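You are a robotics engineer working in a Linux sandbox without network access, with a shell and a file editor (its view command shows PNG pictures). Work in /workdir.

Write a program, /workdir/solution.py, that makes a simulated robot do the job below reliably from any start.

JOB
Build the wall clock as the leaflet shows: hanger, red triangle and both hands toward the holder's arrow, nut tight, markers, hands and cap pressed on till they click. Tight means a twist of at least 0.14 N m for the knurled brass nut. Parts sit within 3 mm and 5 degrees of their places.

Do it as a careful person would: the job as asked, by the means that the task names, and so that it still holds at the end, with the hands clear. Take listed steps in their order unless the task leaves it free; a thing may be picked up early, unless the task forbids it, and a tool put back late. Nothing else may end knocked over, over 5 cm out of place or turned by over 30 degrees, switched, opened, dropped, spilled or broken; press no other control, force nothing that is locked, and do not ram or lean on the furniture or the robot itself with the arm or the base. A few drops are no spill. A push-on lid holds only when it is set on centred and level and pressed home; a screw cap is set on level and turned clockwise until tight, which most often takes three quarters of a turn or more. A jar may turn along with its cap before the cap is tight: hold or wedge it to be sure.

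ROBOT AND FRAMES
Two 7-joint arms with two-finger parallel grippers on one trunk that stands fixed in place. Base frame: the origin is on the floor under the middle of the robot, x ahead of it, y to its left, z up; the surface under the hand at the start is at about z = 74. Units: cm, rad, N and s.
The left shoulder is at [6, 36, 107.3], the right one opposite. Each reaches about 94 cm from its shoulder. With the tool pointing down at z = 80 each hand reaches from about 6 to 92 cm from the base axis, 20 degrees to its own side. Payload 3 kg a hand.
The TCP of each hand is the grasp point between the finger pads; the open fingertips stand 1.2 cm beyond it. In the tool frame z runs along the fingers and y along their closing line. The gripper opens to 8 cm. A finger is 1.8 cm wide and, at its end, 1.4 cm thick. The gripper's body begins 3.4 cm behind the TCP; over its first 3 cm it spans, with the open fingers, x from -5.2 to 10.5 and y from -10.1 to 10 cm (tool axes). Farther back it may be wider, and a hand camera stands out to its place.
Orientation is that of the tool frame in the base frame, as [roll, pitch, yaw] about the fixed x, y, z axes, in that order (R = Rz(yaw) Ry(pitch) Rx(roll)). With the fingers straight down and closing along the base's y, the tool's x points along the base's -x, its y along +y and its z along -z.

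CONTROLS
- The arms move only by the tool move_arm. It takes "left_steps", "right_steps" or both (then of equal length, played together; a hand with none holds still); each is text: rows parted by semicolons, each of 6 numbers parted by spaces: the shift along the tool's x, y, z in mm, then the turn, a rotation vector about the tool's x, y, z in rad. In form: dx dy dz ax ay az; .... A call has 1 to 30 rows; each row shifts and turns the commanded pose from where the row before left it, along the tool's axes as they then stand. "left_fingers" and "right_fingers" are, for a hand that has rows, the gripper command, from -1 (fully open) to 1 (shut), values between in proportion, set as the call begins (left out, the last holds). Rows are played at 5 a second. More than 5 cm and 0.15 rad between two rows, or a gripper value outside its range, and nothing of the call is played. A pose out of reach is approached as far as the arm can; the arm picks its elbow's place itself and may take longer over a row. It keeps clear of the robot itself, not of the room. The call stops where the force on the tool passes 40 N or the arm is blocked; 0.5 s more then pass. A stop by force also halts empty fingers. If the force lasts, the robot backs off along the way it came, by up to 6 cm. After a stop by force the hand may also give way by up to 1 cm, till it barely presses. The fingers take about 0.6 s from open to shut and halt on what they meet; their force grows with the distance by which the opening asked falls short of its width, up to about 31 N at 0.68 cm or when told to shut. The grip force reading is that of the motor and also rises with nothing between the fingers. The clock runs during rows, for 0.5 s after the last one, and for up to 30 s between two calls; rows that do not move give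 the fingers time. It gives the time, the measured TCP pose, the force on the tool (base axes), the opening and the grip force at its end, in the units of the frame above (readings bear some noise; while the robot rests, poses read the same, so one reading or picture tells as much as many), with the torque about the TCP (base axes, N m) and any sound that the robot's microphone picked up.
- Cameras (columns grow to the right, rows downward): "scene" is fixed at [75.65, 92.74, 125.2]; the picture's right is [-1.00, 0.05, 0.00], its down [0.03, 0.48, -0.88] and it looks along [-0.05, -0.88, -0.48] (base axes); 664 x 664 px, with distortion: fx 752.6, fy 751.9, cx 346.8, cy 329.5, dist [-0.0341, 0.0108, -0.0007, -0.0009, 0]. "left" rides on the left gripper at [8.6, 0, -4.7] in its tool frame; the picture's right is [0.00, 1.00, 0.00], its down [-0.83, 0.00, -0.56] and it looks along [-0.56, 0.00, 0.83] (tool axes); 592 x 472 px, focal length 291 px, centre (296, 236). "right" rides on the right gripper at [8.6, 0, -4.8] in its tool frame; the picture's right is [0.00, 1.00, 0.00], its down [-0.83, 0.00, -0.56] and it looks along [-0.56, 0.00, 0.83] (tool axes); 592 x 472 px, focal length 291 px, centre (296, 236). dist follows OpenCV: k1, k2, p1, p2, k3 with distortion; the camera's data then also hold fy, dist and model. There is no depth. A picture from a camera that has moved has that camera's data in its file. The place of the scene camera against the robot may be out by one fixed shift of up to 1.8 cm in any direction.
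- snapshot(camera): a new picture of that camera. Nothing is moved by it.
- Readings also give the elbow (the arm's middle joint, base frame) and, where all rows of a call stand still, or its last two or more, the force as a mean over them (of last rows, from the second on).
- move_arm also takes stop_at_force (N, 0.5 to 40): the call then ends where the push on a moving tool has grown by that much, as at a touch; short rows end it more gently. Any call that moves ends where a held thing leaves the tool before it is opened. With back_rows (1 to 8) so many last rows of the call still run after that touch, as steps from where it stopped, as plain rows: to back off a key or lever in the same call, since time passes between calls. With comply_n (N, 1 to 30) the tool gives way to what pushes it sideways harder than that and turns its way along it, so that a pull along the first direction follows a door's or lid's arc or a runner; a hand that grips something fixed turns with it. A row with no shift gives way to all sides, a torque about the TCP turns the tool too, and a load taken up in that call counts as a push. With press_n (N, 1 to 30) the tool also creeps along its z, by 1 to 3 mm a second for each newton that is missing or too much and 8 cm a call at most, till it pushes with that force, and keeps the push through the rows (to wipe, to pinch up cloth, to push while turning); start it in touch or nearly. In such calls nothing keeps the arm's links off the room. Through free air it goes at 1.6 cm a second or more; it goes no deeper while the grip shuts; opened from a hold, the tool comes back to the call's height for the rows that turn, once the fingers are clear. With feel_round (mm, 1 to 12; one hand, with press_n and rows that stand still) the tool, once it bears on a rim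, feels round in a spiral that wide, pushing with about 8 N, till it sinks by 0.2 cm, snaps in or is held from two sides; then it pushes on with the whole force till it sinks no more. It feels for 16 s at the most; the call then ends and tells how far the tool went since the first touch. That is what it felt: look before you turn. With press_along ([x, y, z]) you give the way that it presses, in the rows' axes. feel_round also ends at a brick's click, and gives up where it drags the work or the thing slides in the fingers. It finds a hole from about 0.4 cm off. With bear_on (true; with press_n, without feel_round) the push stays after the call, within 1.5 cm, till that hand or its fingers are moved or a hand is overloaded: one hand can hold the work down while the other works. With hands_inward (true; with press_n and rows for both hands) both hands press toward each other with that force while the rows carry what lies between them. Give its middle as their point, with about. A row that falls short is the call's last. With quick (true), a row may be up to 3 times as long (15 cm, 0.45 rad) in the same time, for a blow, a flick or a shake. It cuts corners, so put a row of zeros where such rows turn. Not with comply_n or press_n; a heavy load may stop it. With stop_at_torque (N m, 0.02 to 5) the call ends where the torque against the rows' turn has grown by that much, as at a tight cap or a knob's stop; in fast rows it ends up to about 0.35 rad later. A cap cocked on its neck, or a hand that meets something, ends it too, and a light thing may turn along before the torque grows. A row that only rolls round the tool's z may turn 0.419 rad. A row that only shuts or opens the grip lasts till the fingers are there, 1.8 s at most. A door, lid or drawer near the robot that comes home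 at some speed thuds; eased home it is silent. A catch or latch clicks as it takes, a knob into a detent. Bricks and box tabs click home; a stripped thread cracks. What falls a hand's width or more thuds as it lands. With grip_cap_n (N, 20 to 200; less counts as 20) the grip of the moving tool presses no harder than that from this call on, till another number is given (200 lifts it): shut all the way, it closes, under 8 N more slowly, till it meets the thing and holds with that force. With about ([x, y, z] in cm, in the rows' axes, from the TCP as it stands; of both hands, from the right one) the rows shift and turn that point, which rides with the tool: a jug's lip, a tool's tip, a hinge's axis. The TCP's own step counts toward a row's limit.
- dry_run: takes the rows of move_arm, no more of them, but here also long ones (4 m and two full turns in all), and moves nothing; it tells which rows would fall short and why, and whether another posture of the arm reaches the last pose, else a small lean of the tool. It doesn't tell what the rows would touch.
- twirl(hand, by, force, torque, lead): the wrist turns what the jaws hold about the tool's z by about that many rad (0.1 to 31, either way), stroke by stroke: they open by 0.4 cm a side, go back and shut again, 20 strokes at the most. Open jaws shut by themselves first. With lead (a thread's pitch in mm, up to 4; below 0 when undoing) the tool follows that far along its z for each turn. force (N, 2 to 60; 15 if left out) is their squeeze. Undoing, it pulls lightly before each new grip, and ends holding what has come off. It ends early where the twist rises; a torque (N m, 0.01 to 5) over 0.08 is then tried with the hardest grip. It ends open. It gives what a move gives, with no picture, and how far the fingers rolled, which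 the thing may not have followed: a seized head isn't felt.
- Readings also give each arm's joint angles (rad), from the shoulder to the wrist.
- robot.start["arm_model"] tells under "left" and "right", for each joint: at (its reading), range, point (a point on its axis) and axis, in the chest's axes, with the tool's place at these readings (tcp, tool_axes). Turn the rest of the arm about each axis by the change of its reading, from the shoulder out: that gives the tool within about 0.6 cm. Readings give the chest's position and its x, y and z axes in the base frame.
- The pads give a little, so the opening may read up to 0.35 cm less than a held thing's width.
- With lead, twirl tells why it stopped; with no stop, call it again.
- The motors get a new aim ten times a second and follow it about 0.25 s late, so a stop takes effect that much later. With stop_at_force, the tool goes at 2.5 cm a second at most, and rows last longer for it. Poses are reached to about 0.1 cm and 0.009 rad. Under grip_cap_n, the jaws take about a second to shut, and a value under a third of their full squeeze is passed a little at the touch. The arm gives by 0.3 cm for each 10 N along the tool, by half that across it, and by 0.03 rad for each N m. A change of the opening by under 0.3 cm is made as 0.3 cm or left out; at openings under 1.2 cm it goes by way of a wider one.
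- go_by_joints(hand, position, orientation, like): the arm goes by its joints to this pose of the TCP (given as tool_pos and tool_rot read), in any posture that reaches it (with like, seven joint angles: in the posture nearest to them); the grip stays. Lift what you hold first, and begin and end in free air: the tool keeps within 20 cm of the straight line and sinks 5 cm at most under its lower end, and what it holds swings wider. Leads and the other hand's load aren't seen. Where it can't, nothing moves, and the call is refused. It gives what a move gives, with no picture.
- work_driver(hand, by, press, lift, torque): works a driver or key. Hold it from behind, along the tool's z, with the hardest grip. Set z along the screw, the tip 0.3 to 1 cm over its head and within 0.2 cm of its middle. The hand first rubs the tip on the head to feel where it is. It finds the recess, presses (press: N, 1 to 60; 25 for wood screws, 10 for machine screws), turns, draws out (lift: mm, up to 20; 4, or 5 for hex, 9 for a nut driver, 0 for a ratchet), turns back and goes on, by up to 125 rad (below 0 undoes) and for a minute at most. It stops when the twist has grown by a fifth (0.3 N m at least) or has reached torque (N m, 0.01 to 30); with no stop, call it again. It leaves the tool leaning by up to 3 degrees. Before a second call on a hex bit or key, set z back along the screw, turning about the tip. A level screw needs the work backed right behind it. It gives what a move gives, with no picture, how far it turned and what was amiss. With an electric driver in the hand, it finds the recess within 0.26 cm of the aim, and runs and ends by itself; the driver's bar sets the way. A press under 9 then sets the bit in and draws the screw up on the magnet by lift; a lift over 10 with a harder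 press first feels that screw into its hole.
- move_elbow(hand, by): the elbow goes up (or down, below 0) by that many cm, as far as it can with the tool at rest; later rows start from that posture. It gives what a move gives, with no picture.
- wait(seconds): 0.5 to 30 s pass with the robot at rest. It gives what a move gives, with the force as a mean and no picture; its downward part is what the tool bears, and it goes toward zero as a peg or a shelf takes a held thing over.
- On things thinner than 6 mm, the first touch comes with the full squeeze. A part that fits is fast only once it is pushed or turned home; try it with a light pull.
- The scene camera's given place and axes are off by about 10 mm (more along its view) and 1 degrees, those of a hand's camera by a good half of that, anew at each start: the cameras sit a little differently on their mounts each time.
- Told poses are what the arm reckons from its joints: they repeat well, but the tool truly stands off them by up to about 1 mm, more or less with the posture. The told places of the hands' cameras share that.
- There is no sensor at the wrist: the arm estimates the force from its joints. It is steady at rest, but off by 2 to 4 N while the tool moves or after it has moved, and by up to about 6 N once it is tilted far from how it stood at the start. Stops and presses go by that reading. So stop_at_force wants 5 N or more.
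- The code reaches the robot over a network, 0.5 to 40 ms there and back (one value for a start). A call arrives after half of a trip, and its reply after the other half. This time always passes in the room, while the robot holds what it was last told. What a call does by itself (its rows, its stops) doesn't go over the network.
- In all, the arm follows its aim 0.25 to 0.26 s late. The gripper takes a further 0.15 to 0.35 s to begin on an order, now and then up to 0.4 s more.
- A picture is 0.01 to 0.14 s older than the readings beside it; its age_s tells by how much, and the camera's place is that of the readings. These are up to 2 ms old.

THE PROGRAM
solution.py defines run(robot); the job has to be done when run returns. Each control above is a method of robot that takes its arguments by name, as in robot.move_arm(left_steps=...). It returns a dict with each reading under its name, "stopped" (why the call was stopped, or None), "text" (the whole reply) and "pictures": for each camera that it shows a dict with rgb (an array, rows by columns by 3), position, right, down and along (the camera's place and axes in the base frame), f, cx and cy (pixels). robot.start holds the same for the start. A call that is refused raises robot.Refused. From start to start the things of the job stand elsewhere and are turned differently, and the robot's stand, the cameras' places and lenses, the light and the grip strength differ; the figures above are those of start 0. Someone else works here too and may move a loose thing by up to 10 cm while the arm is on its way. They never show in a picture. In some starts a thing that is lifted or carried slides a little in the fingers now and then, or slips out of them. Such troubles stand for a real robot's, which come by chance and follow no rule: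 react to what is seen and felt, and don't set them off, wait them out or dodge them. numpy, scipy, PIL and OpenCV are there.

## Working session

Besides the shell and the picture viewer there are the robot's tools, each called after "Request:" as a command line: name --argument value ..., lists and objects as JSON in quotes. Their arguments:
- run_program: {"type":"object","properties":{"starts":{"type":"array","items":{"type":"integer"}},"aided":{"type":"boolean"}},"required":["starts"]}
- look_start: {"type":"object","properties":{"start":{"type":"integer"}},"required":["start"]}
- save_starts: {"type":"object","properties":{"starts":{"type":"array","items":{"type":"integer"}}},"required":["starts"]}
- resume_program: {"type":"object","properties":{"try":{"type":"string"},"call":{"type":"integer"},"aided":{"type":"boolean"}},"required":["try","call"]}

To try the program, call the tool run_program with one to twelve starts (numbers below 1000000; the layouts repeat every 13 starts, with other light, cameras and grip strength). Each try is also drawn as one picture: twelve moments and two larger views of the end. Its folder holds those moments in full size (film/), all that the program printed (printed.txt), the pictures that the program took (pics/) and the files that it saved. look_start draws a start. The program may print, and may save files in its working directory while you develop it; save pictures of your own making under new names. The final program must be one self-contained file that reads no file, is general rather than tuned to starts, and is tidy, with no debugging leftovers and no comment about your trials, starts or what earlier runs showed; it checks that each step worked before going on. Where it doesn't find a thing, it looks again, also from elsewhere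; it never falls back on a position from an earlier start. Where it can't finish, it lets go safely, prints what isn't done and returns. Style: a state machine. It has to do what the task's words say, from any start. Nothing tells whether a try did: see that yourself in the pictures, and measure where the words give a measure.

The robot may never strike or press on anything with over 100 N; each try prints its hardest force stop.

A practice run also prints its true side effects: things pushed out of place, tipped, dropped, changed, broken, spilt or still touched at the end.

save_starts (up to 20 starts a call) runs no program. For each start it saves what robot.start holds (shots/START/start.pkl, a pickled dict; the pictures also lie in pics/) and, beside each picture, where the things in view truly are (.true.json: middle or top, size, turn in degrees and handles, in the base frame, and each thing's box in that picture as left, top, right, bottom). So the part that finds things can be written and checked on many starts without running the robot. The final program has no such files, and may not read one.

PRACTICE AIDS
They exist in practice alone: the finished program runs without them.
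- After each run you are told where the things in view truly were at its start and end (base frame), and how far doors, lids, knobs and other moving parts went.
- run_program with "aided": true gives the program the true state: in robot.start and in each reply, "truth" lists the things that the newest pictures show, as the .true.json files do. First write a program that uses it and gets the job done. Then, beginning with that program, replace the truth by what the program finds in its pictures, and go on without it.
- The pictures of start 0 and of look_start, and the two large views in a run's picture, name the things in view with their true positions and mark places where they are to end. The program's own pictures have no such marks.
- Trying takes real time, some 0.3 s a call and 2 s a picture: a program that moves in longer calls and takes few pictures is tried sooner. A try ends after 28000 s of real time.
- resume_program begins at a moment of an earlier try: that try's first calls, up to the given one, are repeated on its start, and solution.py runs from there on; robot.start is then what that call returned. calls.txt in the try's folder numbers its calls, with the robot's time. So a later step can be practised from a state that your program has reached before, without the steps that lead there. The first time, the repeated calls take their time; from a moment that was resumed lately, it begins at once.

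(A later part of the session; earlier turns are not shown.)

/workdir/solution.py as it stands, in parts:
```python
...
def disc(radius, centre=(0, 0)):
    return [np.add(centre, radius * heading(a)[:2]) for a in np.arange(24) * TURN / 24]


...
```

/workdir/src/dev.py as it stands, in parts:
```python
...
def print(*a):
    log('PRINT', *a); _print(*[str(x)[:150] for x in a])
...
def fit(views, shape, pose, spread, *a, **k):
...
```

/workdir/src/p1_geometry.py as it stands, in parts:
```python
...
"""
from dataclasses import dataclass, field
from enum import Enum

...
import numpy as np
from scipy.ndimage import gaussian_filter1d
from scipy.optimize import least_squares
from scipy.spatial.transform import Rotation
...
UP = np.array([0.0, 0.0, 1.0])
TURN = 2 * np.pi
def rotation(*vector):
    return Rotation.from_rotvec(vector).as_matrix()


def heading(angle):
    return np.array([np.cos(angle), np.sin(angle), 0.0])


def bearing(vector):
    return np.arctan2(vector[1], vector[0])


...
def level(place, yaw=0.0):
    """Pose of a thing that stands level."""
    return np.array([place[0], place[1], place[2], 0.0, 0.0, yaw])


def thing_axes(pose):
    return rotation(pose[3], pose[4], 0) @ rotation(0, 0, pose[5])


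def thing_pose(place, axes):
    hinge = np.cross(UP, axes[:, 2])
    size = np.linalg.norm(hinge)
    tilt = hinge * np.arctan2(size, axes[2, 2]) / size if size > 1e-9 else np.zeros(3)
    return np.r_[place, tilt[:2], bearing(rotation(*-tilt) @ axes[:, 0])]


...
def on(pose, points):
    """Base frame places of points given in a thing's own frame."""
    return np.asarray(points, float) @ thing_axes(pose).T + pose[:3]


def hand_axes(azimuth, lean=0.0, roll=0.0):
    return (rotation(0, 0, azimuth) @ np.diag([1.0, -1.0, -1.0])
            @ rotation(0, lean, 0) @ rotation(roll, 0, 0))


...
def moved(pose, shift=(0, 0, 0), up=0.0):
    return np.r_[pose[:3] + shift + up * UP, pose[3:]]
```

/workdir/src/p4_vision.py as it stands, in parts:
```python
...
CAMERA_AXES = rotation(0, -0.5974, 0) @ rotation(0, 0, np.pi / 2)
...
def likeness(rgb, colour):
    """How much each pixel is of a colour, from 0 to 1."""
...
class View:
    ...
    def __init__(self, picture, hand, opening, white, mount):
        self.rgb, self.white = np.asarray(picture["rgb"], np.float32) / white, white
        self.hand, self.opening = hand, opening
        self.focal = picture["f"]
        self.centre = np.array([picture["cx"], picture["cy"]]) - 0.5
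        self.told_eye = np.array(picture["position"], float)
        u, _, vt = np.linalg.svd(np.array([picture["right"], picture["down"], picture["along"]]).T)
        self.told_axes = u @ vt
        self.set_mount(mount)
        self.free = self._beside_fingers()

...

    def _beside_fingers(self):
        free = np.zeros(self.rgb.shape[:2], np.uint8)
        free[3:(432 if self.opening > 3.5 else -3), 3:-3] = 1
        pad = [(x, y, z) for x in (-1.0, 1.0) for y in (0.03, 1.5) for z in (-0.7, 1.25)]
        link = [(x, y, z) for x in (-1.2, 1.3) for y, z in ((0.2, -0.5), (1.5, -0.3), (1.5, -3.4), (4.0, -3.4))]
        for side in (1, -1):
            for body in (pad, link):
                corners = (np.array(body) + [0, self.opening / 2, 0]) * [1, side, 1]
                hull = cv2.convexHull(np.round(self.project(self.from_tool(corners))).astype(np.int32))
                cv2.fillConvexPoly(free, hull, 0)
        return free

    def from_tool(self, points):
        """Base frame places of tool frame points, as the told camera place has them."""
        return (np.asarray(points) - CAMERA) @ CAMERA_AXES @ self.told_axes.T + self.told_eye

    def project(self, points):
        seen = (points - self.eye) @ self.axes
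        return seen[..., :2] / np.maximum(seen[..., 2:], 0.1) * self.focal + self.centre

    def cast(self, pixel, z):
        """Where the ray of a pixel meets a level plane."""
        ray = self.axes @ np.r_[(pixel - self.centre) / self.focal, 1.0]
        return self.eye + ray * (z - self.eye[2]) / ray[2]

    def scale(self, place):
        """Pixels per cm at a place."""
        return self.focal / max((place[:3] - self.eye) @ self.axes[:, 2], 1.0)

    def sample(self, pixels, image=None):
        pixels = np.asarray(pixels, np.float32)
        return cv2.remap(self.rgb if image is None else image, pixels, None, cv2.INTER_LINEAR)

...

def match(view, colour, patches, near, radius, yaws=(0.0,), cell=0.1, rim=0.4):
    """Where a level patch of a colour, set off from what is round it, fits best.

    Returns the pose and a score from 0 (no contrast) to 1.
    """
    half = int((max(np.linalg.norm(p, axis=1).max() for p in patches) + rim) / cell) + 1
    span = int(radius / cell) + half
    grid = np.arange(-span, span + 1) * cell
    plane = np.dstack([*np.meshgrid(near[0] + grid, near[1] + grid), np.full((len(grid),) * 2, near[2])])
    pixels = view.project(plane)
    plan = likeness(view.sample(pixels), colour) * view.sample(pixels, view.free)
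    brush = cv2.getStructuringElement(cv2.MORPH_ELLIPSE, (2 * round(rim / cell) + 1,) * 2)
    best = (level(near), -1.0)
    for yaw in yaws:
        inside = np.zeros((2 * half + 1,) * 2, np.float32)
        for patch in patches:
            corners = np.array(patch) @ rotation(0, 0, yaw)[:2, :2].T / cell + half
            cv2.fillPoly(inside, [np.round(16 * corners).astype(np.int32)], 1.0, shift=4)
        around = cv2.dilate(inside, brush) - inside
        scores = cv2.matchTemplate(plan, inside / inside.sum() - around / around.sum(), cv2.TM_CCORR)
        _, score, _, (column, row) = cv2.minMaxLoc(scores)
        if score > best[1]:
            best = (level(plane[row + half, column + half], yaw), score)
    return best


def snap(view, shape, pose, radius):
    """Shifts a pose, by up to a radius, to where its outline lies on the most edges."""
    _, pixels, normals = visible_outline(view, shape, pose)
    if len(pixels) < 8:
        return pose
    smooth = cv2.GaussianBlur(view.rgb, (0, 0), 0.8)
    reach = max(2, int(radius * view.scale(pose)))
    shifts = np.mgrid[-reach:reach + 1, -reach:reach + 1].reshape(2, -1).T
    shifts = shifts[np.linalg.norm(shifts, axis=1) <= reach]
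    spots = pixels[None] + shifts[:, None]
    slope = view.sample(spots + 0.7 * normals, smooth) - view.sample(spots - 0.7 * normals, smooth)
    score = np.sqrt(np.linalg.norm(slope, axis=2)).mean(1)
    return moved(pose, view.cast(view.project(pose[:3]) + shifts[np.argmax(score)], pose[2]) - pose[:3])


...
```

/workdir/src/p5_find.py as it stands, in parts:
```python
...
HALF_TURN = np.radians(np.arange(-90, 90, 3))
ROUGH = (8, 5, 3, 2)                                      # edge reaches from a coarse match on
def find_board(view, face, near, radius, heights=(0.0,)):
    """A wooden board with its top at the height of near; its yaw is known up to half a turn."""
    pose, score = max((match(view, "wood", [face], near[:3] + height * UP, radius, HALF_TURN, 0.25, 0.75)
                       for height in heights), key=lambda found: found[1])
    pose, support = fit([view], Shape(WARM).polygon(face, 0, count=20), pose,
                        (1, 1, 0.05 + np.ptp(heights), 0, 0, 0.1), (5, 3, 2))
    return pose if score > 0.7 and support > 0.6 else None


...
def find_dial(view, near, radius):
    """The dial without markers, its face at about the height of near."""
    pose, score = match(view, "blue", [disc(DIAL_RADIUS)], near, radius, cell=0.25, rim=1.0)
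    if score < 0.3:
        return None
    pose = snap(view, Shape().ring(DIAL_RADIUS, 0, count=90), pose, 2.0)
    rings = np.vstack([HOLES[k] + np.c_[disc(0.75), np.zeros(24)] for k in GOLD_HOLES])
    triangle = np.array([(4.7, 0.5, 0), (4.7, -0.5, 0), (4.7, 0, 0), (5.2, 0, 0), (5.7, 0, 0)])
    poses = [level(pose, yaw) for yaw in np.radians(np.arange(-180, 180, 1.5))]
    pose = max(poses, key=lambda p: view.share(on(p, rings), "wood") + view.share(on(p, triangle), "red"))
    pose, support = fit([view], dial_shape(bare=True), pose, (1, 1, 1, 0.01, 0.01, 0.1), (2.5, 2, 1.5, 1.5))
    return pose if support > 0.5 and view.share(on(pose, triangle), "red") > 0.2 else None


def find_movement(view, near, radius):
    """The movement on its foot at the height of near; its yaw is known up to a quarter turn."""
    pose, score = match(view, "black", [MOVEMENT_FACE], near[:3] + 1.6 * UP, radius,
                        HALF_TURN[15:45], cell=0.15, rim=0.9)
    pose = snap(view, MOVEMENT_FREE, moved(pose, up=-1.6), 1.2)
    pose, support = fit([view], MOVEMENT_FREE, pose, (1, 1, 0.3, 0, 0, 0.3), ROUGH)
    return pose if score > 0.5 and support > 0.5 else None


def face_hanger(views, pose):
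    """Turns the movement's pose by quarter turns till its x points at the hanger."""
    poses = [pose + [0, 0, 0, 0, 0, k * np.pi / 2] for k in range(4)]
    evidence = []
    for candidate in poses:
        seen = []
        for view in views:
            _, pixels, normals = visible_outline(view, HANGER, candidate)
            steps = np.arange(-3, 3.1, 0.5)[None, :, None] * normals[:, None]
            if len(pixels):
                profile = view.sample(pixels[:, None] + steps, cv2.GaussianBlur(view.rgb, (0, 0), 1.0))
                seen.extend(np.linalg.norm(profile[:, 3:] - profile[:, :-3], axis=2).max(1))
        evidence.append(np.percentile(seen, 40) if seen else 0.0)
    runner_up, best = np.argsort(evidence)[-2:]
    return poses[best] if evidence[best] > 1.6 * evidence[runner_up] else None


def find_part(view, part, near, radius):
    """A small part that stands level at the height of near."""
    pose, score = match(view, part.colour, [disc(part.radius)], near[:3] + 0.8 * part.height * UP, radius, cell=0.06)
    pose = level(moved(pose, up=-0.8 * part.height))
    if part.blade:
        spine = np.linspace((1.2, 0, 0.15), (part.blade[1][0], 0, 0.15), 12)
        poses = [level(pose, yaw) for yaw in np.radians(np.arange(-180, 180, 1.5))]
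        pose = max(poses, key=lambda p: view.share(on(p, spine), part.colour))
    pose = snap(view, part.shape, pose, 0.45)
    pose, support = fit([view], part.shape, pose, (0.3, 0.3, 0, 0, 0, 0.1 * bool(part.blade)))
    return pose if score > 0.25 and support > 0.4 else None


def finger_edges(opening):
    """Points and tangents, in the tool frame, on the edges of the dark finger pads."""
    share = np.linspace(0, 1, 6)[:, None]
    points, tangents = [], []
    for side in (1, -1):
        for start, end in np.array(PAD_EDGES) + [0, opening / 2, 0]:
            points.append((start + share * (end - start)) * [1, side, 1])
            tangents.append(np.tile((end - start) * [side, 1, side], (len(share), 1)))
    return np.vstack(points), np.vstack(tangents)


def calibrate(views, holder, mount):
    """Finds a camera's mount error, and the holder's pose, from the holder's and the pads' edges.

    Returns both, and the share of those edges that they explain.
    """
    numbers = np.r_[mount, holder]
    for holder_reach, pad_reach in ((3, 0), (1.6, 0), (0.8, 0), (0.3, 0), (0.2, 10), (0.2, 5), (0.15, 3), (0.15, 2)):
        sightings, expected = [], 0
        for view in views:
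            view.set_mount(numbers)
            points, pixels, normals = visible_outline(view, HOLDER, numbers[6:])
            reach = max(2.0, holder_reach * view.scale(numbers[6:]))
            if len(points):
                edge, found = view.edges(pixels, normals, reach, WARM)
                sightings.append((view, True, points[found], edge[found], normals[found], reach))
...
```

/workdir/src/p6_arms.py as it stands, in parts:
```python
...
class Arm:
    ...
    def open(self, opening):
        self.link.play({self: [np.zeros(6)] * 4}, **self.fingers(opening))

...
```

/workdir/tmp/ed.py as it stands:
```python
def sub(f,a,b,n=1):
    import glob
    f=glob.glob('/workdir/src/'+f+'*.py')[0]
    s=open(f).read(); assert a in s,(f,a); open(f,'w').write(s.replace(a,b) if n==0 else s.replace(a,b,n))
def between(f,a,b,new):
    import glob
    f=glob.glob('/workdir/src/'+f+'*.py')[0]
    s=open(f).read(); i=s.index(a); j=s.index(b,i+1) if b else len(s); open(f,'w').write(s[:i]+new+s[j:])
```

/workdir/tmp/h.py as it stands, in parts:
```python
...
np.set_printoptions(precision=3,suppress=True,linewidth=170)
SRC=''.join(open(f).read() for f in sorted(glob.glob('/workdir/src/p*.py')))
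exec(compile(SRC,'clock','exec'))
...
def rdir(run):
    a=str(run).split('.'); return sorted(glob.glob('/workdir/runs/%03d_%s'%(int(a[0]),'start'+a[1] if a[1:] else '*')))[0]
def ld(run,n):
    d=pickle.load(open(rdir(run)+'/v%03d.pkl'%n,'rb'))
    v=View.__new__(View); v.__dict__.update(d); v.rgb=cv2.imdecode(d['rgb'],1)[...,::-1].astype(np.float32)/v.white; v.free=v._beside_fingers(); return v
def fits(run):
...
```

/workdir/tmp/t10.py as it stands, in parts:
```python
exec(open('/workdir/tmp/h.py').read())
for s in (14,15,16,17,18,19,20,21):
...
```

```bash
cd /workdir && cp -r src src_old && cat > src/p2_shapes.py <<'E'
# ------------------------------------------------------------------------- outlines of things

# An edge lies between two faces, given by the elevations of their normals in degrees.  It
# counts where it stands against the background; a crease also where both faces are in view.
FOOT, BRIM = (-90, 0), (0, 90)
TOP, UNDERSIDE = (90, 90), (-90, -90)


class Shape:
    """The edges of a thing in its own frame.  Level edges run counter-clockwise."""

    def __init__(self, tint=None, lid=0.0):
        self.tint = tint
        self.lid = lid                # radius of a disc round the origin that hides what is under it
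        self.points = np.zeros((0, 3))
        self.tangents = np.zeros((0, 3))
        self.normals = np.zeros((0, 2, 3))
        self.creases = np.zeros(0, bool)
        self.walls = []

    def _add(self, points, tangents, faces, crease):
        rise = np.radians(faces)[None, :, None]
        normals = np.cos(rise) * np.cross(tangents, UP)[:, None] + np.sin(rise) * UP
        self.points = np.vstack([self.points, points])
        self.tangents = np.vstack([self.tangents, tangents])
        self.normals = np.vstack([self.normals, normals])
        self.creases = np.r_[self.creases, np.full(len(points), crease or faces[0] == faces[1])]
        return self

    def ring(self, radius, z, faces=TOP, centre=(0, 0), count=32, crease=False):
        angle = np.arange(count) * TURN / count
        cos, sin, zero = np.cos(angle), np.sin(angle), np.zeros(count)
        points = np.c_[centre[0] + radius * cos, centre[1] + radius * sin, zero + z]
        return self._add(points, np.c_[-sin, cos, zero], faces, crease)

    def line(self, start, end, z, faces=TOP, count=12):
        start, end = np.r_[start, z], np.r_[end, z]
        share = 0.05 + 0.9 * (np.arange(count)[:, None] + 0.5) / count
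        along = (end - start) / np.linalg.norm(end - start)
        return self._add(start + share * (end - start), np.tile(along, (count, 1)), faces, False)

    def polygon(self, corners, z, faces=TOP, count=12):
        for start, end in zip(corners, corners[1:] + corners[:1]):
            self.line(start, end, z, faces, count)
        return self

    def wall(self, radius, low, high, count=5):
        """The two flanks of a cylinder round the z axis."""
        self.walls.append((radius, low + (high - low) * (np.arange(count) + 0.5) / count))
        return self

    def stud(self, profile, creases=False):
        """A convex turned body; the profile lists (radius, z) from its foot to its top."""
        steps = np.diff(profile, axis=0)
        rises = [-90, *np.degrees(np.arctan2(-steps[:, 0], steps[:, 1])), 90]
        for k, (radius, z) in enumerate(profile):
            self.ring(radius, z, (rises[k], rises[k + 1]), crease=creases)
        return self.wall(*profile[0], profile[1][1])

    def tube(self, radius, height, bore):
        return self.stud([(radius, 0), (radius, height)], True).ring(bore, height).ring(bore, 0, UNDERSIDE)

    def outline(self, eye):
        """Points and tangents of the edges that an eye sees, all in the thing's frame."""
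        facing = (self.normals * (eye - self.points)[:, None]).sum(2) > 0
        seen = (facing[:, 0] != facing[:, 1]) | (facing[:, 0] & self.creases)
        points, tangents = [self.points[seen]], [self.tangents[seen]]
        away = np.hypot(eye[0], eye[1])
        for radius, heights in self.walls:
            if away > radius + 0.15 * abs(eye[2]):
                for sign in (1, -1):
                    flank = heading(bearing(eye) + sign * np.arccos(radius / away))
                    points.append(radius * flank + heights[:, None] * UP)
                    tangents.append(np.tile(UP, (len(heights), 1)))
        points, tangents = np.vstack(points), np.vstack(tangents)
        if self.lid and eye[2] > 0:
            crossing = points + (eye - points) * points[:, 2:] / (points[:, 2:] - eye[2])
            seen = (points[:, 2] >= 0) | (np.linalg.norm(crossing, axis=1) > self.lid)
            points, tangents = points[seen], tangents[seen]
        return points, tangents


def rectangle(length, width):
    x, y = length / 2, width / 2
    return [(x, -y), (x, y), (-x, y), (-x, -y)]


def circle(radius, z=0.0, count=24):
    return np.array([radius * heading(k * TURN / count) + z * UP for k in range(count)])


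E
cat > src/p3_kit.py <<'E'
# ------------------------------------------------- the kit (heights are above the table's top)

WARM, DARK = (0.7, 0.0, -0.7), (-0.58, -0.58, -0.58)      # how wood and rubber differ from the rest

HOLDER_TOP = 0.87
HOLDER_FACE = rectangle(23.54, 21.05)
HOLDER = Shape(WARM).polygon(HOLDER_FACE, 0, BRIM, count=25)
POCKET = np.array([-1.25, 0.0, 0.03])                     # in the holder's frame; x is the arrow
POCKET_FLOOR, POCKET_WALL = HOLDER_TOP + POCKET[2], 1.7
POSTS = [POCKET + (x, y, 0) for x, y in rectangle(11.04, 11.04)]
ARROW = np.array([[9.5, 0.5, 0], [9.5, -0.5, 0], [10.2, 0, 0]])

SHAFT_BRASS, SHAFT_SLEEVE, SHAFT_TIP = 4.2, 5.25, 6.7     # their tops, above the movement's foot
MOVEMENT_FACE, MOVEMENT_TOP = rectangle(5.57, 5.57), 1.92
IN_POCKET = Shape().polygon(MOVEMENT_FACE, MOVEMENT_TOP, BRIM, 16).wall(0.395, 2.3, 4.1).wall(0.26, 4.4, 5.2)
HANGER = Shape().line((3.2, -0.8), (5.2, -0.8), 0.1).line((5.2, -0.8), (5.2, 0.8), 0.1) \
    .line((5.2, 0.8), (3.2, 0.8), 0.1).ring(0.4, 0.1, centre=(4.2, 0), count=12)

DIAL_RADIUS, DIAL_THICK, STAND_RADIUS = 9.5, 1.0, 5.0
DIAL_STAND, DIAL_SEAT = 7.0, 4.3                          # its face, on the stand and in place
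TRIANGLE = [(4.27, -1.22), (6.36, 0.0), (4.27, 1.22)]
HOLES = circle(7.8, count=12)                             # counter-clockwise from the triangle
GOLD_HOLES, WHITE_HOLES = (0, 3, 9, 6), (1, 2, 11, 4, 10, 8, 5, 7)        # the far ones first
PIN, PIN_RADIUS = 0.75, 0.24


def dial_shape(filled=(), bare=False):
    """The dial, with its face's middle as origin and markers standing in some holes."""
    shape = Shape().ring(DIAL_RADIUS, 0, BRIM, count=120).ring(DIAL_RADIUS, -DIAL_THICK, FOOT, count=120)
    for k, hole in enumerate(HOLES[:, :2]):
        gold = k in GOLD_HOLES
        if k in filled:
            shape.ring(0.75 if gold else 0.45, 1.08, (45, 90), hole, 12, crease=True)
            shape.ring(0.95 if gold else 0.65, 0.88, TOP, hole, 12)
        else:
            shape.ring(1.17 if gold else 0.62, 0, TOP, hole, 16).ring(0.285, 0, TOP, hole, 10)
    return (shape.ring(0.43, 0, count=16) if bare else shape).polygon(TRIANGLE, 0, count=6)


@dataclass(eq=False)
class Tray:
    name: str
    size: tuple
    top: float


BOARD = Tray("parts board", (25, 11), 0.8)
BLOCK = Tray("marker block", (25, 8.4), 1.4)
ON_SIDE, FLIPPED = np.pi / 2, np.pi - 1e-3


@dataclass(eq=False)
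class Part:
    """A part that is pinched, with the middle of its underside as origin."""
    name: str
    colour: str
    radius: float                  # where it is pinched
    height: float
    shape: Shape
    seat: float                    # where it ends
    bite: float                    # how far below its top the fingertips reach
    sink: tuple                    # heights over its seat: to which it is lowered, and at which it is on
    tray: Tray = None
    slots: list = ()               # where it waits, in the tray's frame
    rests: tuple = (0.0,)          # the tilts at which it may lie after a fall
    holes: tuple = (None,)         # of the dial, which take it; None is the middle
    pin: float = 0.0
    body: float = 0.0              # half the width of a case under the pinched part
    blade: float = 0.0             # how far a blade or hanger stands out along its x
    clicks: bool = False

    @property
    def extent(self):
        return max(self.radius, self.blade)

    @property
    def hull(self):
        """Points on it, of which one is the lowest however it lies."""
        if self.body:
            return np.array([(x, y, 0) for x, y in MOVEMENT_FACE] + [(self.blade, 0, 0.1)])
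        tip = np.vstack([circle(0.17, 0.07 - self.pin, 8), -self.pin * UP])
        return np.vstack([circle(self.radius), circle(self.radius, self.height), tip, (self.blade, 0, 0.1)])

    @property
    def skin(self):
        """Points that show its colour from all sides."""
        if self.body:
            return circle(0.75 * self.body, MOVEMENT_TOP, 8)
        spine = [(share * self.blade, 0, 0.12) for share in (0.35, 0.5, 0.65, 0.8) if self.blade]
        return np.vstack([circle(0.68 * self.radius, 0.6 * self.height, 8), *spine])


def marker(name, colour, radius, columns, holes, propped):
    shape = Shape(lid=radius).stud([(radius, 0), (radius, 0.8), (radius - 0.2, 1.0)], creases=True) \
        .wall(PIN_RADIUS, -0.55, -0.05, 4).ring(0.12, -0.72, (-90, -30), count=8)
    return Part(name, colour, radius, 1.0, shape, seat=4.36, bite=0.68, sink=(0.1, 0.4), tray=BLOCK,
                slots=[(-10.5 + 4.2 * k, y, 0) for k in columns for y in (-2.2, 2.2)],
                rests=(0.0, propped, ON_SIDE, FLIPPED), holes=holes, pin=PIN)


def clock_hand(name, colour, bore, widths, length, slot, seat, on_at):
    corners = [(1.0, -widths[0]), (length - 0.78, -widths[1]), (length, 0), (length - 0.78, widths[1]), (1.0, widths[0])]
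    shape = Shape().tube(0.7, 0.8, bore)
    for start, end, count in zip(corners, corners[1:], (14, 4, 4, 14)):
        shape.line(start, end, 0.15, BRIM, count).line(start, end, 0.08, FOOT, count)
    return Part(name, colour, 0.7, 0.8, shape, seat, bite=0.6, sink=(0.0, on_at), tray=BOARD, slots=[slot],
                rests=(0.0, ON_SIDE, FLIPPED), blade=length, clicks=True)


MOVEMENT = Part("movement", "black", 0.395, SHAFT_BRASS,
                Shape().polygon(MOVEMENT_FACE, MOVEMENT_TOP, BRIM, 16).polygon(MOVEMENT_FACE, 0.17, FOOT, 16),
                seat=POCKET_FLOOR, bite=0.95, sink=(-0.15, 0.35), rests=(0.0, 0.2, 0.45), body=2.8, blade=5.3)
SPACER = Part("red spacer", "red", 1.4, 0.4, Shape().tube(1.4, 0.4, 0.45),
              seat=2.9, bite=0.65, sink=(0.35, 1.0), tray=BOARD, slots=[(-9, 2.75, 0.8)])
WASHER = Part("washer", "steel", 1.05, 0.16, Shape().ring(1.05, 0.16).ring(0.455, 0.16),
              seat=4.3, bite=0.5, sink=(0.42, 0.55), tray=BOARD, slots=[(-3, 2.75, 0.8)])
NUT = Part("nut", "brass", 1.1, 0.8, Shape().tube(1.11, 0.8, 0.435),
           seat=4.46, bite=0.6, sink=(0.3, 0.56), tray=BOARD, slots=[(3, 2.75, 0)], rests=(0.0, ON_SIDE))
GOLD = marker("gold marker", "brass", 0.95, (0, 1), GOLD_HOLES, propped=0.72)
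WHITE = marker("white marker", "white", 0.65, (2, 3, 4, 5), WHITE_HOLES, propped=0.96)
HOUR = clock_hand("hour hand", "orange", 0.273, (0.455, 0.38), 4.38, (-10, -2.75, 0), 5.4, 0.45)
MINUTE = clock_hand("minute hand", "white", 0.171, (0.35, 0.27), 6.38, (1, -2.75, 0), 6.25, 0.9)
CAP = Part("cap", "black", 0.65, 1.1, Shape().stud([(0.65, 0), (0.65, 0.8), (0.5, 0.99), (0.2, 1.09)]),
           seat=7.1, bite=0.85, sink=(0.0, 0.3), tray=BOARD, slots=[(9, 2.75, 0)],
           rests=(0.0, ON_SIDE, FLIPPED), clicks=True)
SMALL_PARTS = (SPACER, WASHER, NUT, GOLD, WHITE, HOUR, MINUTE, CAP)


E
python - <<'E'
exec(open('/workdir/tmp/ed.py').read())
sub('p1','from dataclasses import dataclass, field\n','from copy import copy\nfrom dataclasses import dataclass\n')
sub('p1','from scipy.ndimage import gaussian_filter1d\n','from numpy.lib.stride_tricks import sliding_window_view\nfrom scipy.ndimage import gaussian_filter1d, maximum_filter1d\n')
sub('p4','''        self.told_axes = u @ vt
''','''        self.told_axes = u @ vt
        self.offset = (self.told_eye - hand[:3]) @ hand_axes(*hand[3:])
''')
between('p4','    def _beside_fingers','    def project','''    def _beside_fingers(self):
        free = np.zeros(self.rgb.shape[:2], np.uint8)
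        free[3:(432 if self.opening > 3.5 else -3), 3:-3] = 1
        pad = [(x, y, z) for x in (-1.0, 1.0) for y in (0.03, 1.5) for z in (-0.7, 1.25)]
        link = [(x, y, z) for x in (-1.2, 1.3) for y, z in ((0.2, -0.5), (1.5, -0.3), (1.5, -3.4), (4.0, -3.4))]
        return self._blanked(free, [self.from_tool((np.array(body) + [0, self.opening / 2, 0]) * [1, side, 1])
                                    for side in (1, -1) for body in (pad, link)])

    def _blanked(self, free, bodies):
        for corners in bodies:
            cv2.fillConvexPoly(free, cv2.convexHull(np.round(self.project(corners)).astype(np.int32)), 0)
        return free

    def without(self, bodies):
        """The same view, blind to some convex bodies that are given by their corners."""
        view = copy(self)
        view.free = self._blanked(self.free.copy(), bodies)
        return view

    def from_tool(self, points):
        """Base frame places of tool frame points, as the told camera place has them."""
        return (np.asarray(points) - self.offset) @ CAMERA_AXES @ self.told_axes.T + self.told_eye

''')
between('p4','def match(','def snap(','''def level_grid(middle, span, cell):
    grid = np.arange(-span, span + 1) * cell
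    return np.dstack([*np.meshgrid(middle[0] + grid, middle[1] + grid), np.full((len(grid),) * 2, middle[2])])


def match(view, colour, patch, near, radius, yaws=(0.0,), cell=0.25, rim=0.75):
    """Where a level patch of a colour, set off from what is round it, fits best.

    Returns the pose and a score from 0 (no contrast) to 1.
    """
    half = int((np.linalg.norm(patch, axis=1).max() + rim) / cell) + 1
    plane = level_grid(near, int(radius / cell) + half, cell)
    pixels = view.project(plane)
    plan = likeness(view.sample(pixels), colour) * view.sample(pixels, view.free)
    brush = cv2.getStructuringElement(cv2.MORPH_ELLIPSE, (2 * round(rim / cell) + 1,) * 2)
    best = (level(near), -1.0)
    for yaw in yaws:
        inside = np.zeros((2 * half + 1,) * 2, np.float32)
        corners = np.array(patch)[:, :2] @ rotation(0, 0, yaw)[:2, :2].T / cell + half
        cv2.fillPoly(inside, [np.round(16 * corners).astype(np.int32)], 1.0, shift=4)
        around = cv2.dilate(inside, brush) - inside
        scores = cv2.matchTemplate(plan, inside / inside.sum() - around / around.sum(), cv2.TM_CCORR)
        _, score, _, (column, row) = cv2.minMaxLoc(scores)
        if score > best[1]:
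            best = (level(plane[row + half, column + half], yaw), score)
    return best


class Plan:
    """A view laid on a level plane, for trying a part's outline at all shifts at once."""

    def __init__(self, view, part, middle, reach, cell):
        self.eye, self.part, self.middle, self.cell = view.eye, part, middle, cell
        self.margin = int((1.5 * part.extent + 1.5) / cell)
        pixels = view.project(level_grid(middle, reach + self.margin, cell))
        rgb, free = view.sample(pixels), view.sample(pixels, view.free).astype(np.float32)
        dy, dx = np.gradient(cv2.GaussianBlur(rgb, (0, 0), 0.8), axis=(0, 1))
        slopes = np.array([np.linalg.norm(dx * np.cos(a) + dy * np.sin(a), axis=2) for a in np.arange(8) * np.pi / 8])
        edges = np.clip((slopes - np.roll(slopes, 4, 0)) / (slopes + 0.02), 0, 1)
        maps = np.array([*(edges * free), likeness(rgb, part.colour) * free, free], np.float32)
        self.maps = sliding_window_view(maps, (2 * reach + 1,) * 2, axis=(1, 2))

    def laid(self, points):
        share = (self.middle[2] - self.eye[2]) / (points[:, 2:] - self.eye[2])
        return (self.eye + share * (points - self.eye) - self.middle)[:, :2] / self.cell + self.margin

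    def mean(self, layer, spots):
        columns, rows = np.clip(np.round(spots).astype(int), 0, 2 * self.margin).T
        return self.maps[layer, rows, columns].sum(0) / np.maximum(self.maps[-1, rows, columns].sum(0), 0.7 * len(rows))

    def scores(self, pose):
        points, tangents = self.part.shape.outline((self.eye - pose[:3]) @ thing_axes(pose))
        spots = self.laid(on(pose, points))
        along = self.laid(on(pose, points + 0.01 * tangents)) - spots
        across = np.round(np.arctan2(along[:, 0], -along[:, 1]) * 8 / np.pi).astype(int) % 8
        return self.mean(across, spots) * np.minimum(1, 1.4 * self.mean(-2, self.laid(on(pose, self.part.skin))))


def scan(views, part, poses, radius):
    """Which of some poses near each other, shifted by up to a radius, fits edges and colour best.

    Returns the pose and a score from 0 to 1.
    """
    middle = np.mean([on(pose, part.skin).mean(0) for pose in poses], 0)
    cell = 1 / min(views[0].scale(middle), 16)
    reach = int(radius / cell) + 1
    plans = [Plan(view, part, middle, reach, cell) for view in views]
    best = (poses[0], -1.0)
    for pose in poses:
        _, score, _, corner = cv2.minMaxLoc(np.mean([plan.scores(pose) for plan in plans], 0))
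        if score > best[1]:
            best = (moved(pose, np.r_[(np.array(corner) - reach) * cell, 0]), score)
    return best


''')
sub('p5','match(view, "wood", [face], near[:3] + height * UP, radius, HALF_TURN, 0.25, 0.75)','match(view, "wood", face, near[:3] + height * UP, radius, HALF_TURN)')
sub('p5','[disc(DIAL_RADIUS)], near, radius, cell=0.25, rim=1.0)','circle(DIAL_RADIUS), near, radius, rim=1.0)')
sub('p5','HOLES[k] + np.c_[disc(0.75), np.zeros(24)]','HOLES[k] + circle(0.75)')
between('p5','def find_movement','def face_hanger','''def find_movement(view, near, radius):
    """Roughly where the movement stands on its foot, at the height of near."""
    pose, score = match(view, "black", MOVEMENT_FACE, near[:3] + 1.6 * UP, radius, HALF_TURN[15:45], 0.15, 0.9)
    pose = snap(view, MOVEMENT.shape, moved(pose, up=-1.6), 1.2)
    pose, support = fit([view], MOVEMENT.shape, pose, (1, 1, 0.3, 0, 0, 0.3), ROUGH)
    return pose if score > 0.5 and support > 0.5 else None


''')
between('p5','def find_part','def finger_edges','''def find_stock(view, tray, near, radius):
    """A tray's pose, and by kind the poses of the parts that wait in their places on it."""
    pose = find_board(view, rectangle(*tray.size), near, radius)
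    if pose is None:
        return None
    ways = []
    for way in (pose, pose + [0, 0, 0, 0, 0, np.pi]):
        found = {part: [scan([view], part, [level(place, way[5])], 0.4) for place in on(way, part.slots)]
                 for part in SMALL_PARTS if part.tray is tray}
        ways.append((way, {part: [p for p, score in own if score > 0.25] for part, own in found.items()}))
    return max(ways, key=lambda way: sum(map(len, way[1].values())))


def resting_poses(part, place, fine=False):
    """The ways in which a part can lie on level ground, with its middle over a place."""
    spins = np.arange(0, np.pi / 2 if part.body else TURN, 0.07 if fine else 0.2)
    poses = []
    for tilt in part.rests:
        if np.sin(tilt) < 0.1:
            turns = [(spin, 0) for spin in spins] if part.blade else [(0, 0)]
        elif part.body:
            turns = [(way, spin) for way in np.arange(0, TURN, np.pi / 4) for spin in np.arange(0, 1.5, 0.26)]
        else:
            turns = [(way, spin * np.pi / 2) for way in np.arange(0, TURN, np.pi / 12)
                     for spin in ((1, -1) if part.blade else (0,))]
        for way, spin in turns:
            axes = rotation(0, 0, way) @ rotation(0, tilt, 0) @ rotation(0, 0, spin)
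            middle = axes[:, 2] * min(part.height, MOVEMENT_TOP) / 2
            poses.append(thing_pose(place[:3] - [middle[0], middle[1], (part.hull @ axes[2]).min()], axes))
    return poses


''')
sub('p5','''    numbers = np.r_[mount, holder]
''','''    numbers, offset = np.r_[mount, holder], np.mean([view.offset for view in views], 0)
    for view in views:
        view.offset = offset
''')
s=open('/workdir/tmp/h.py').read()
s=s.replace("for f in sorted(glob.glob('/workdir/src/p*.py')))","for f in sorted(glob.glob('/workdir/src/p*.py'))[:NF])").replace("SRC=''","NF=globals().get('NF',9)\nSRC=''")
s=s.replace("v.free=v._beside_fingers(); return v","v.offset=(v.told_eye-v.hand[:3])@hand_axes(*v.hand[3:]); v.free=v._beside_fingers(); return v")
open('/workdir/tmp/h.py','w').write(s)
E
cat > tmp/t11.py <<'E'
NF=5
exec(open('/workdir/tmp/h.py').read())
import re
for s in (14,15,17,18,21):
  log=open(rdir('27.%d'%s)+'/log.txt').read()
  ns=[int(m) for m in re.findall(r'FIT find_board \[(\d+)\]',log) if int(m)>25]
  for n in ns[:1]+ns[3:4]+ns[-2:-1]:
    v=ld('27.%d'%s,n); out=[]
    for tray in (BOARD,BLOCK):
        near=np.r_[v.eye[:2]+(8,0),73.9+tray.top]; t=time.time()
        pose=find_board(v,rectangle(*tray.size),near,30)
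        if pose is None: out.append('none'); continue
        for way in (pose, pose+[0,0,0,0,0,np.pi]):
            out.append(' '.join('%02d'%(100*scan([v],p,[level(pl,way[5])],.4)[1]) for p in SMALL_PARTS if p.tray is tray for pl in on(way,p.slots)))
    print(s,n,' | '.join(out))
print([t for t in ld('27.17',60).truth if 'stand' in t['name']], [t for n in range(40,80) for t in ld('27.17',n).truth if 'stand' in t['name']][:1])
E
python tmp/t11.py
```

```text
14 30 00 06 00 01 03 00 | 70 70 73 63 70 87 | 71 69 74 67 74 73 73 72 66 66 64 65 | 00 00 00 00 72 73 73 74 00 00 00 00
14 79 00 07 00 00 00 00 | 00 00 00 64 68 87 | 68 73 73 69 75 73 72 73 68 68 65 67 | 00 00 00 00 73 72 73 75 00 00 00 00
14 144 00 03 00 00 00 00 | 00 00 00 61 65 87 | 03 05 03 03 00 00 00 00 00 00 00 00 | 03 05 05 05 00 00 00 00 00 00 00 00
15 30 70 76 76 62 70 82 | 00 04 00 01 03 00 | 72 69 66 67 75 78 75 77 73 76 69 70 | 00 00 00 00 77 75 78 75 00 00 00 00
15 95 00 00 00 63 71 82 | 00 05 00 01 00 00 | 72 66 72 71 74 77 76 78 72 75 70 69 | 00 00 00 00 78 76 77 74 00 00 00 00
15 98 00 00 00 64 73 81 | 00 03 00 00 00 00 | 73 70 72 71 76 78 74 74 74 77 71 67 | 00 00 00 00 74 74 78 76 00 00 00 00
17 30 70 69 74 68 66 84 | 00 09 00 00 01 00 | 72 68 67 67 72 72 74 75 71 68 65 65 | 00 00 00 00 75 74 72 72 00 00 00 00
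17 81 00 00 00 68 67 80 | 00 00 00 00 00 00 | 69 69 70 70 71 76 71 73 71 72 63 64 | 00 00 00 00 73 71 76 71 00 00 00 00
17 154 00 00 00 00 69 83 | 00 00 00 00 00 00 | 04 04 04 03 00 00 00 00 00 00 00 00 | 04 05 04 05 00 00 00 00 00 00 00 00
18 30 71 74 76 69 67 82 | 00 01 00 00 03 00 | 72 69 70 70 79 78 76 78 74 74 70 70 | 00 00 00 00 78 76 78 79 00 00 00 00
21 30 00 05 00 01 02 00 | 70 70 74 65 70 83 | 73 72 75 68 72 75 72 76 72 72 62 68 | 00 00 00 00 76 72 75 72 00 00 00 00
21 87 00 00 00 02 00 00 | 00 00 00 66 73 82 | 70 73 75 71 77 75 73 74 72 75 65 67 | 00 00 00 00 74 73 75 77 00 00 00 00
21 113 00 00 00 01 00 00 | 00 00 00 68 72 83 | 06 05 05 06 69 70 78 75 76 76 77 78 | 00 00 00 00 75 78 70 69 00 00 00 00
[] []
```

```bash
cd /workdir && ls src src_old tmp runs | head -120 && wc -l src/*.py && cat mk.py
```

```text
runs:
002_start0
003_start8
004_start8
005_start0
006_start1
006_start11
006_start2
006_start3
006_start4
007_start10
008_start0
009_start0
010_start0
011_start0
012_start0
013_start0
014_start0
015_start0
016_start0
017_start0
018_start0
019_start13
019_start14
019_start15
019_start16
019_start17
019_start18
019_start19
019_start20
019_start21
019_start22
019_start23
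019_start24
020_start0
021_start0
022_start0
023_start0
024_start0
025_start0
026_start0
027_start14
027_start15
027_start16
027_start17
027_start18
027_start19
027_start20
027_start21
028_start0
029_start17

src:
dev.py
p1_geometry.py
p2_shapes.py
p3_kit.py
p4_vision.py
p5_find.py
p6_arms.py
p7_plan.py
p8_job.py

src_old:
dev.py
p1_geometry.py
p2_shapes.py
p3_kit.py
p4_vision.py
p5_find.py
p6_arms.py
p7_plan.py
p8_job.py

tmp:
a.png
b.png
base0.py
base1.py
cal0.pkl
cal0.py
cal1.pkl
cal1.py
col.py
ed.py
g1.py
g2.py
geo.py
h.py
last.sh
m0.png
m1.png
mm.py
mont.py
slide.py
sv.py
t1.py
t10.py
t11.py
t2.py
t3.py
t4.py
t5.py
t6.py
t7.py
t8.py
t9.py
top.py
tr.py
vis0.py
x1.py
x2.py
x3.py
x3a.py
  108 src/dev.py
   86 src/p1_geometry.py
   91 src/p2_shapes.py
  128 src/p3_kit.py
  269 src/p4_vision.py
  146 src/p5_find.py
  217 src/p6_arms.py
   75 src/p7_plan.py
  560 src/p8_job.py
 1680 total
import sys,glob,base64
# mk.py [final] [stop=..] [resume=runs/x/state0123.pkl]
A=dict(a.split('=') if '=' in a else (a,1) for a in sys.argv[1:])
s=''.join(open(f).read() for f in sorted(glob.glob('/workdir/src/p*.py')))
if 'final' not in A:
    r=base64.b64encode(open(A['resume'],'rb').read()) if 'resume' in A else None
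    s+='\nSTOP=%r\nRESUME=%r\n'%(A.get('stop'),r)+open('/workdir/src/dev.py').read()
    if 'extra' in A: s+=open(A['extra']).read()
compile(s,'solution','exec'); open('/workdir/solution.py','w').write(s); print(len(s.split('\n')),'lines')
```

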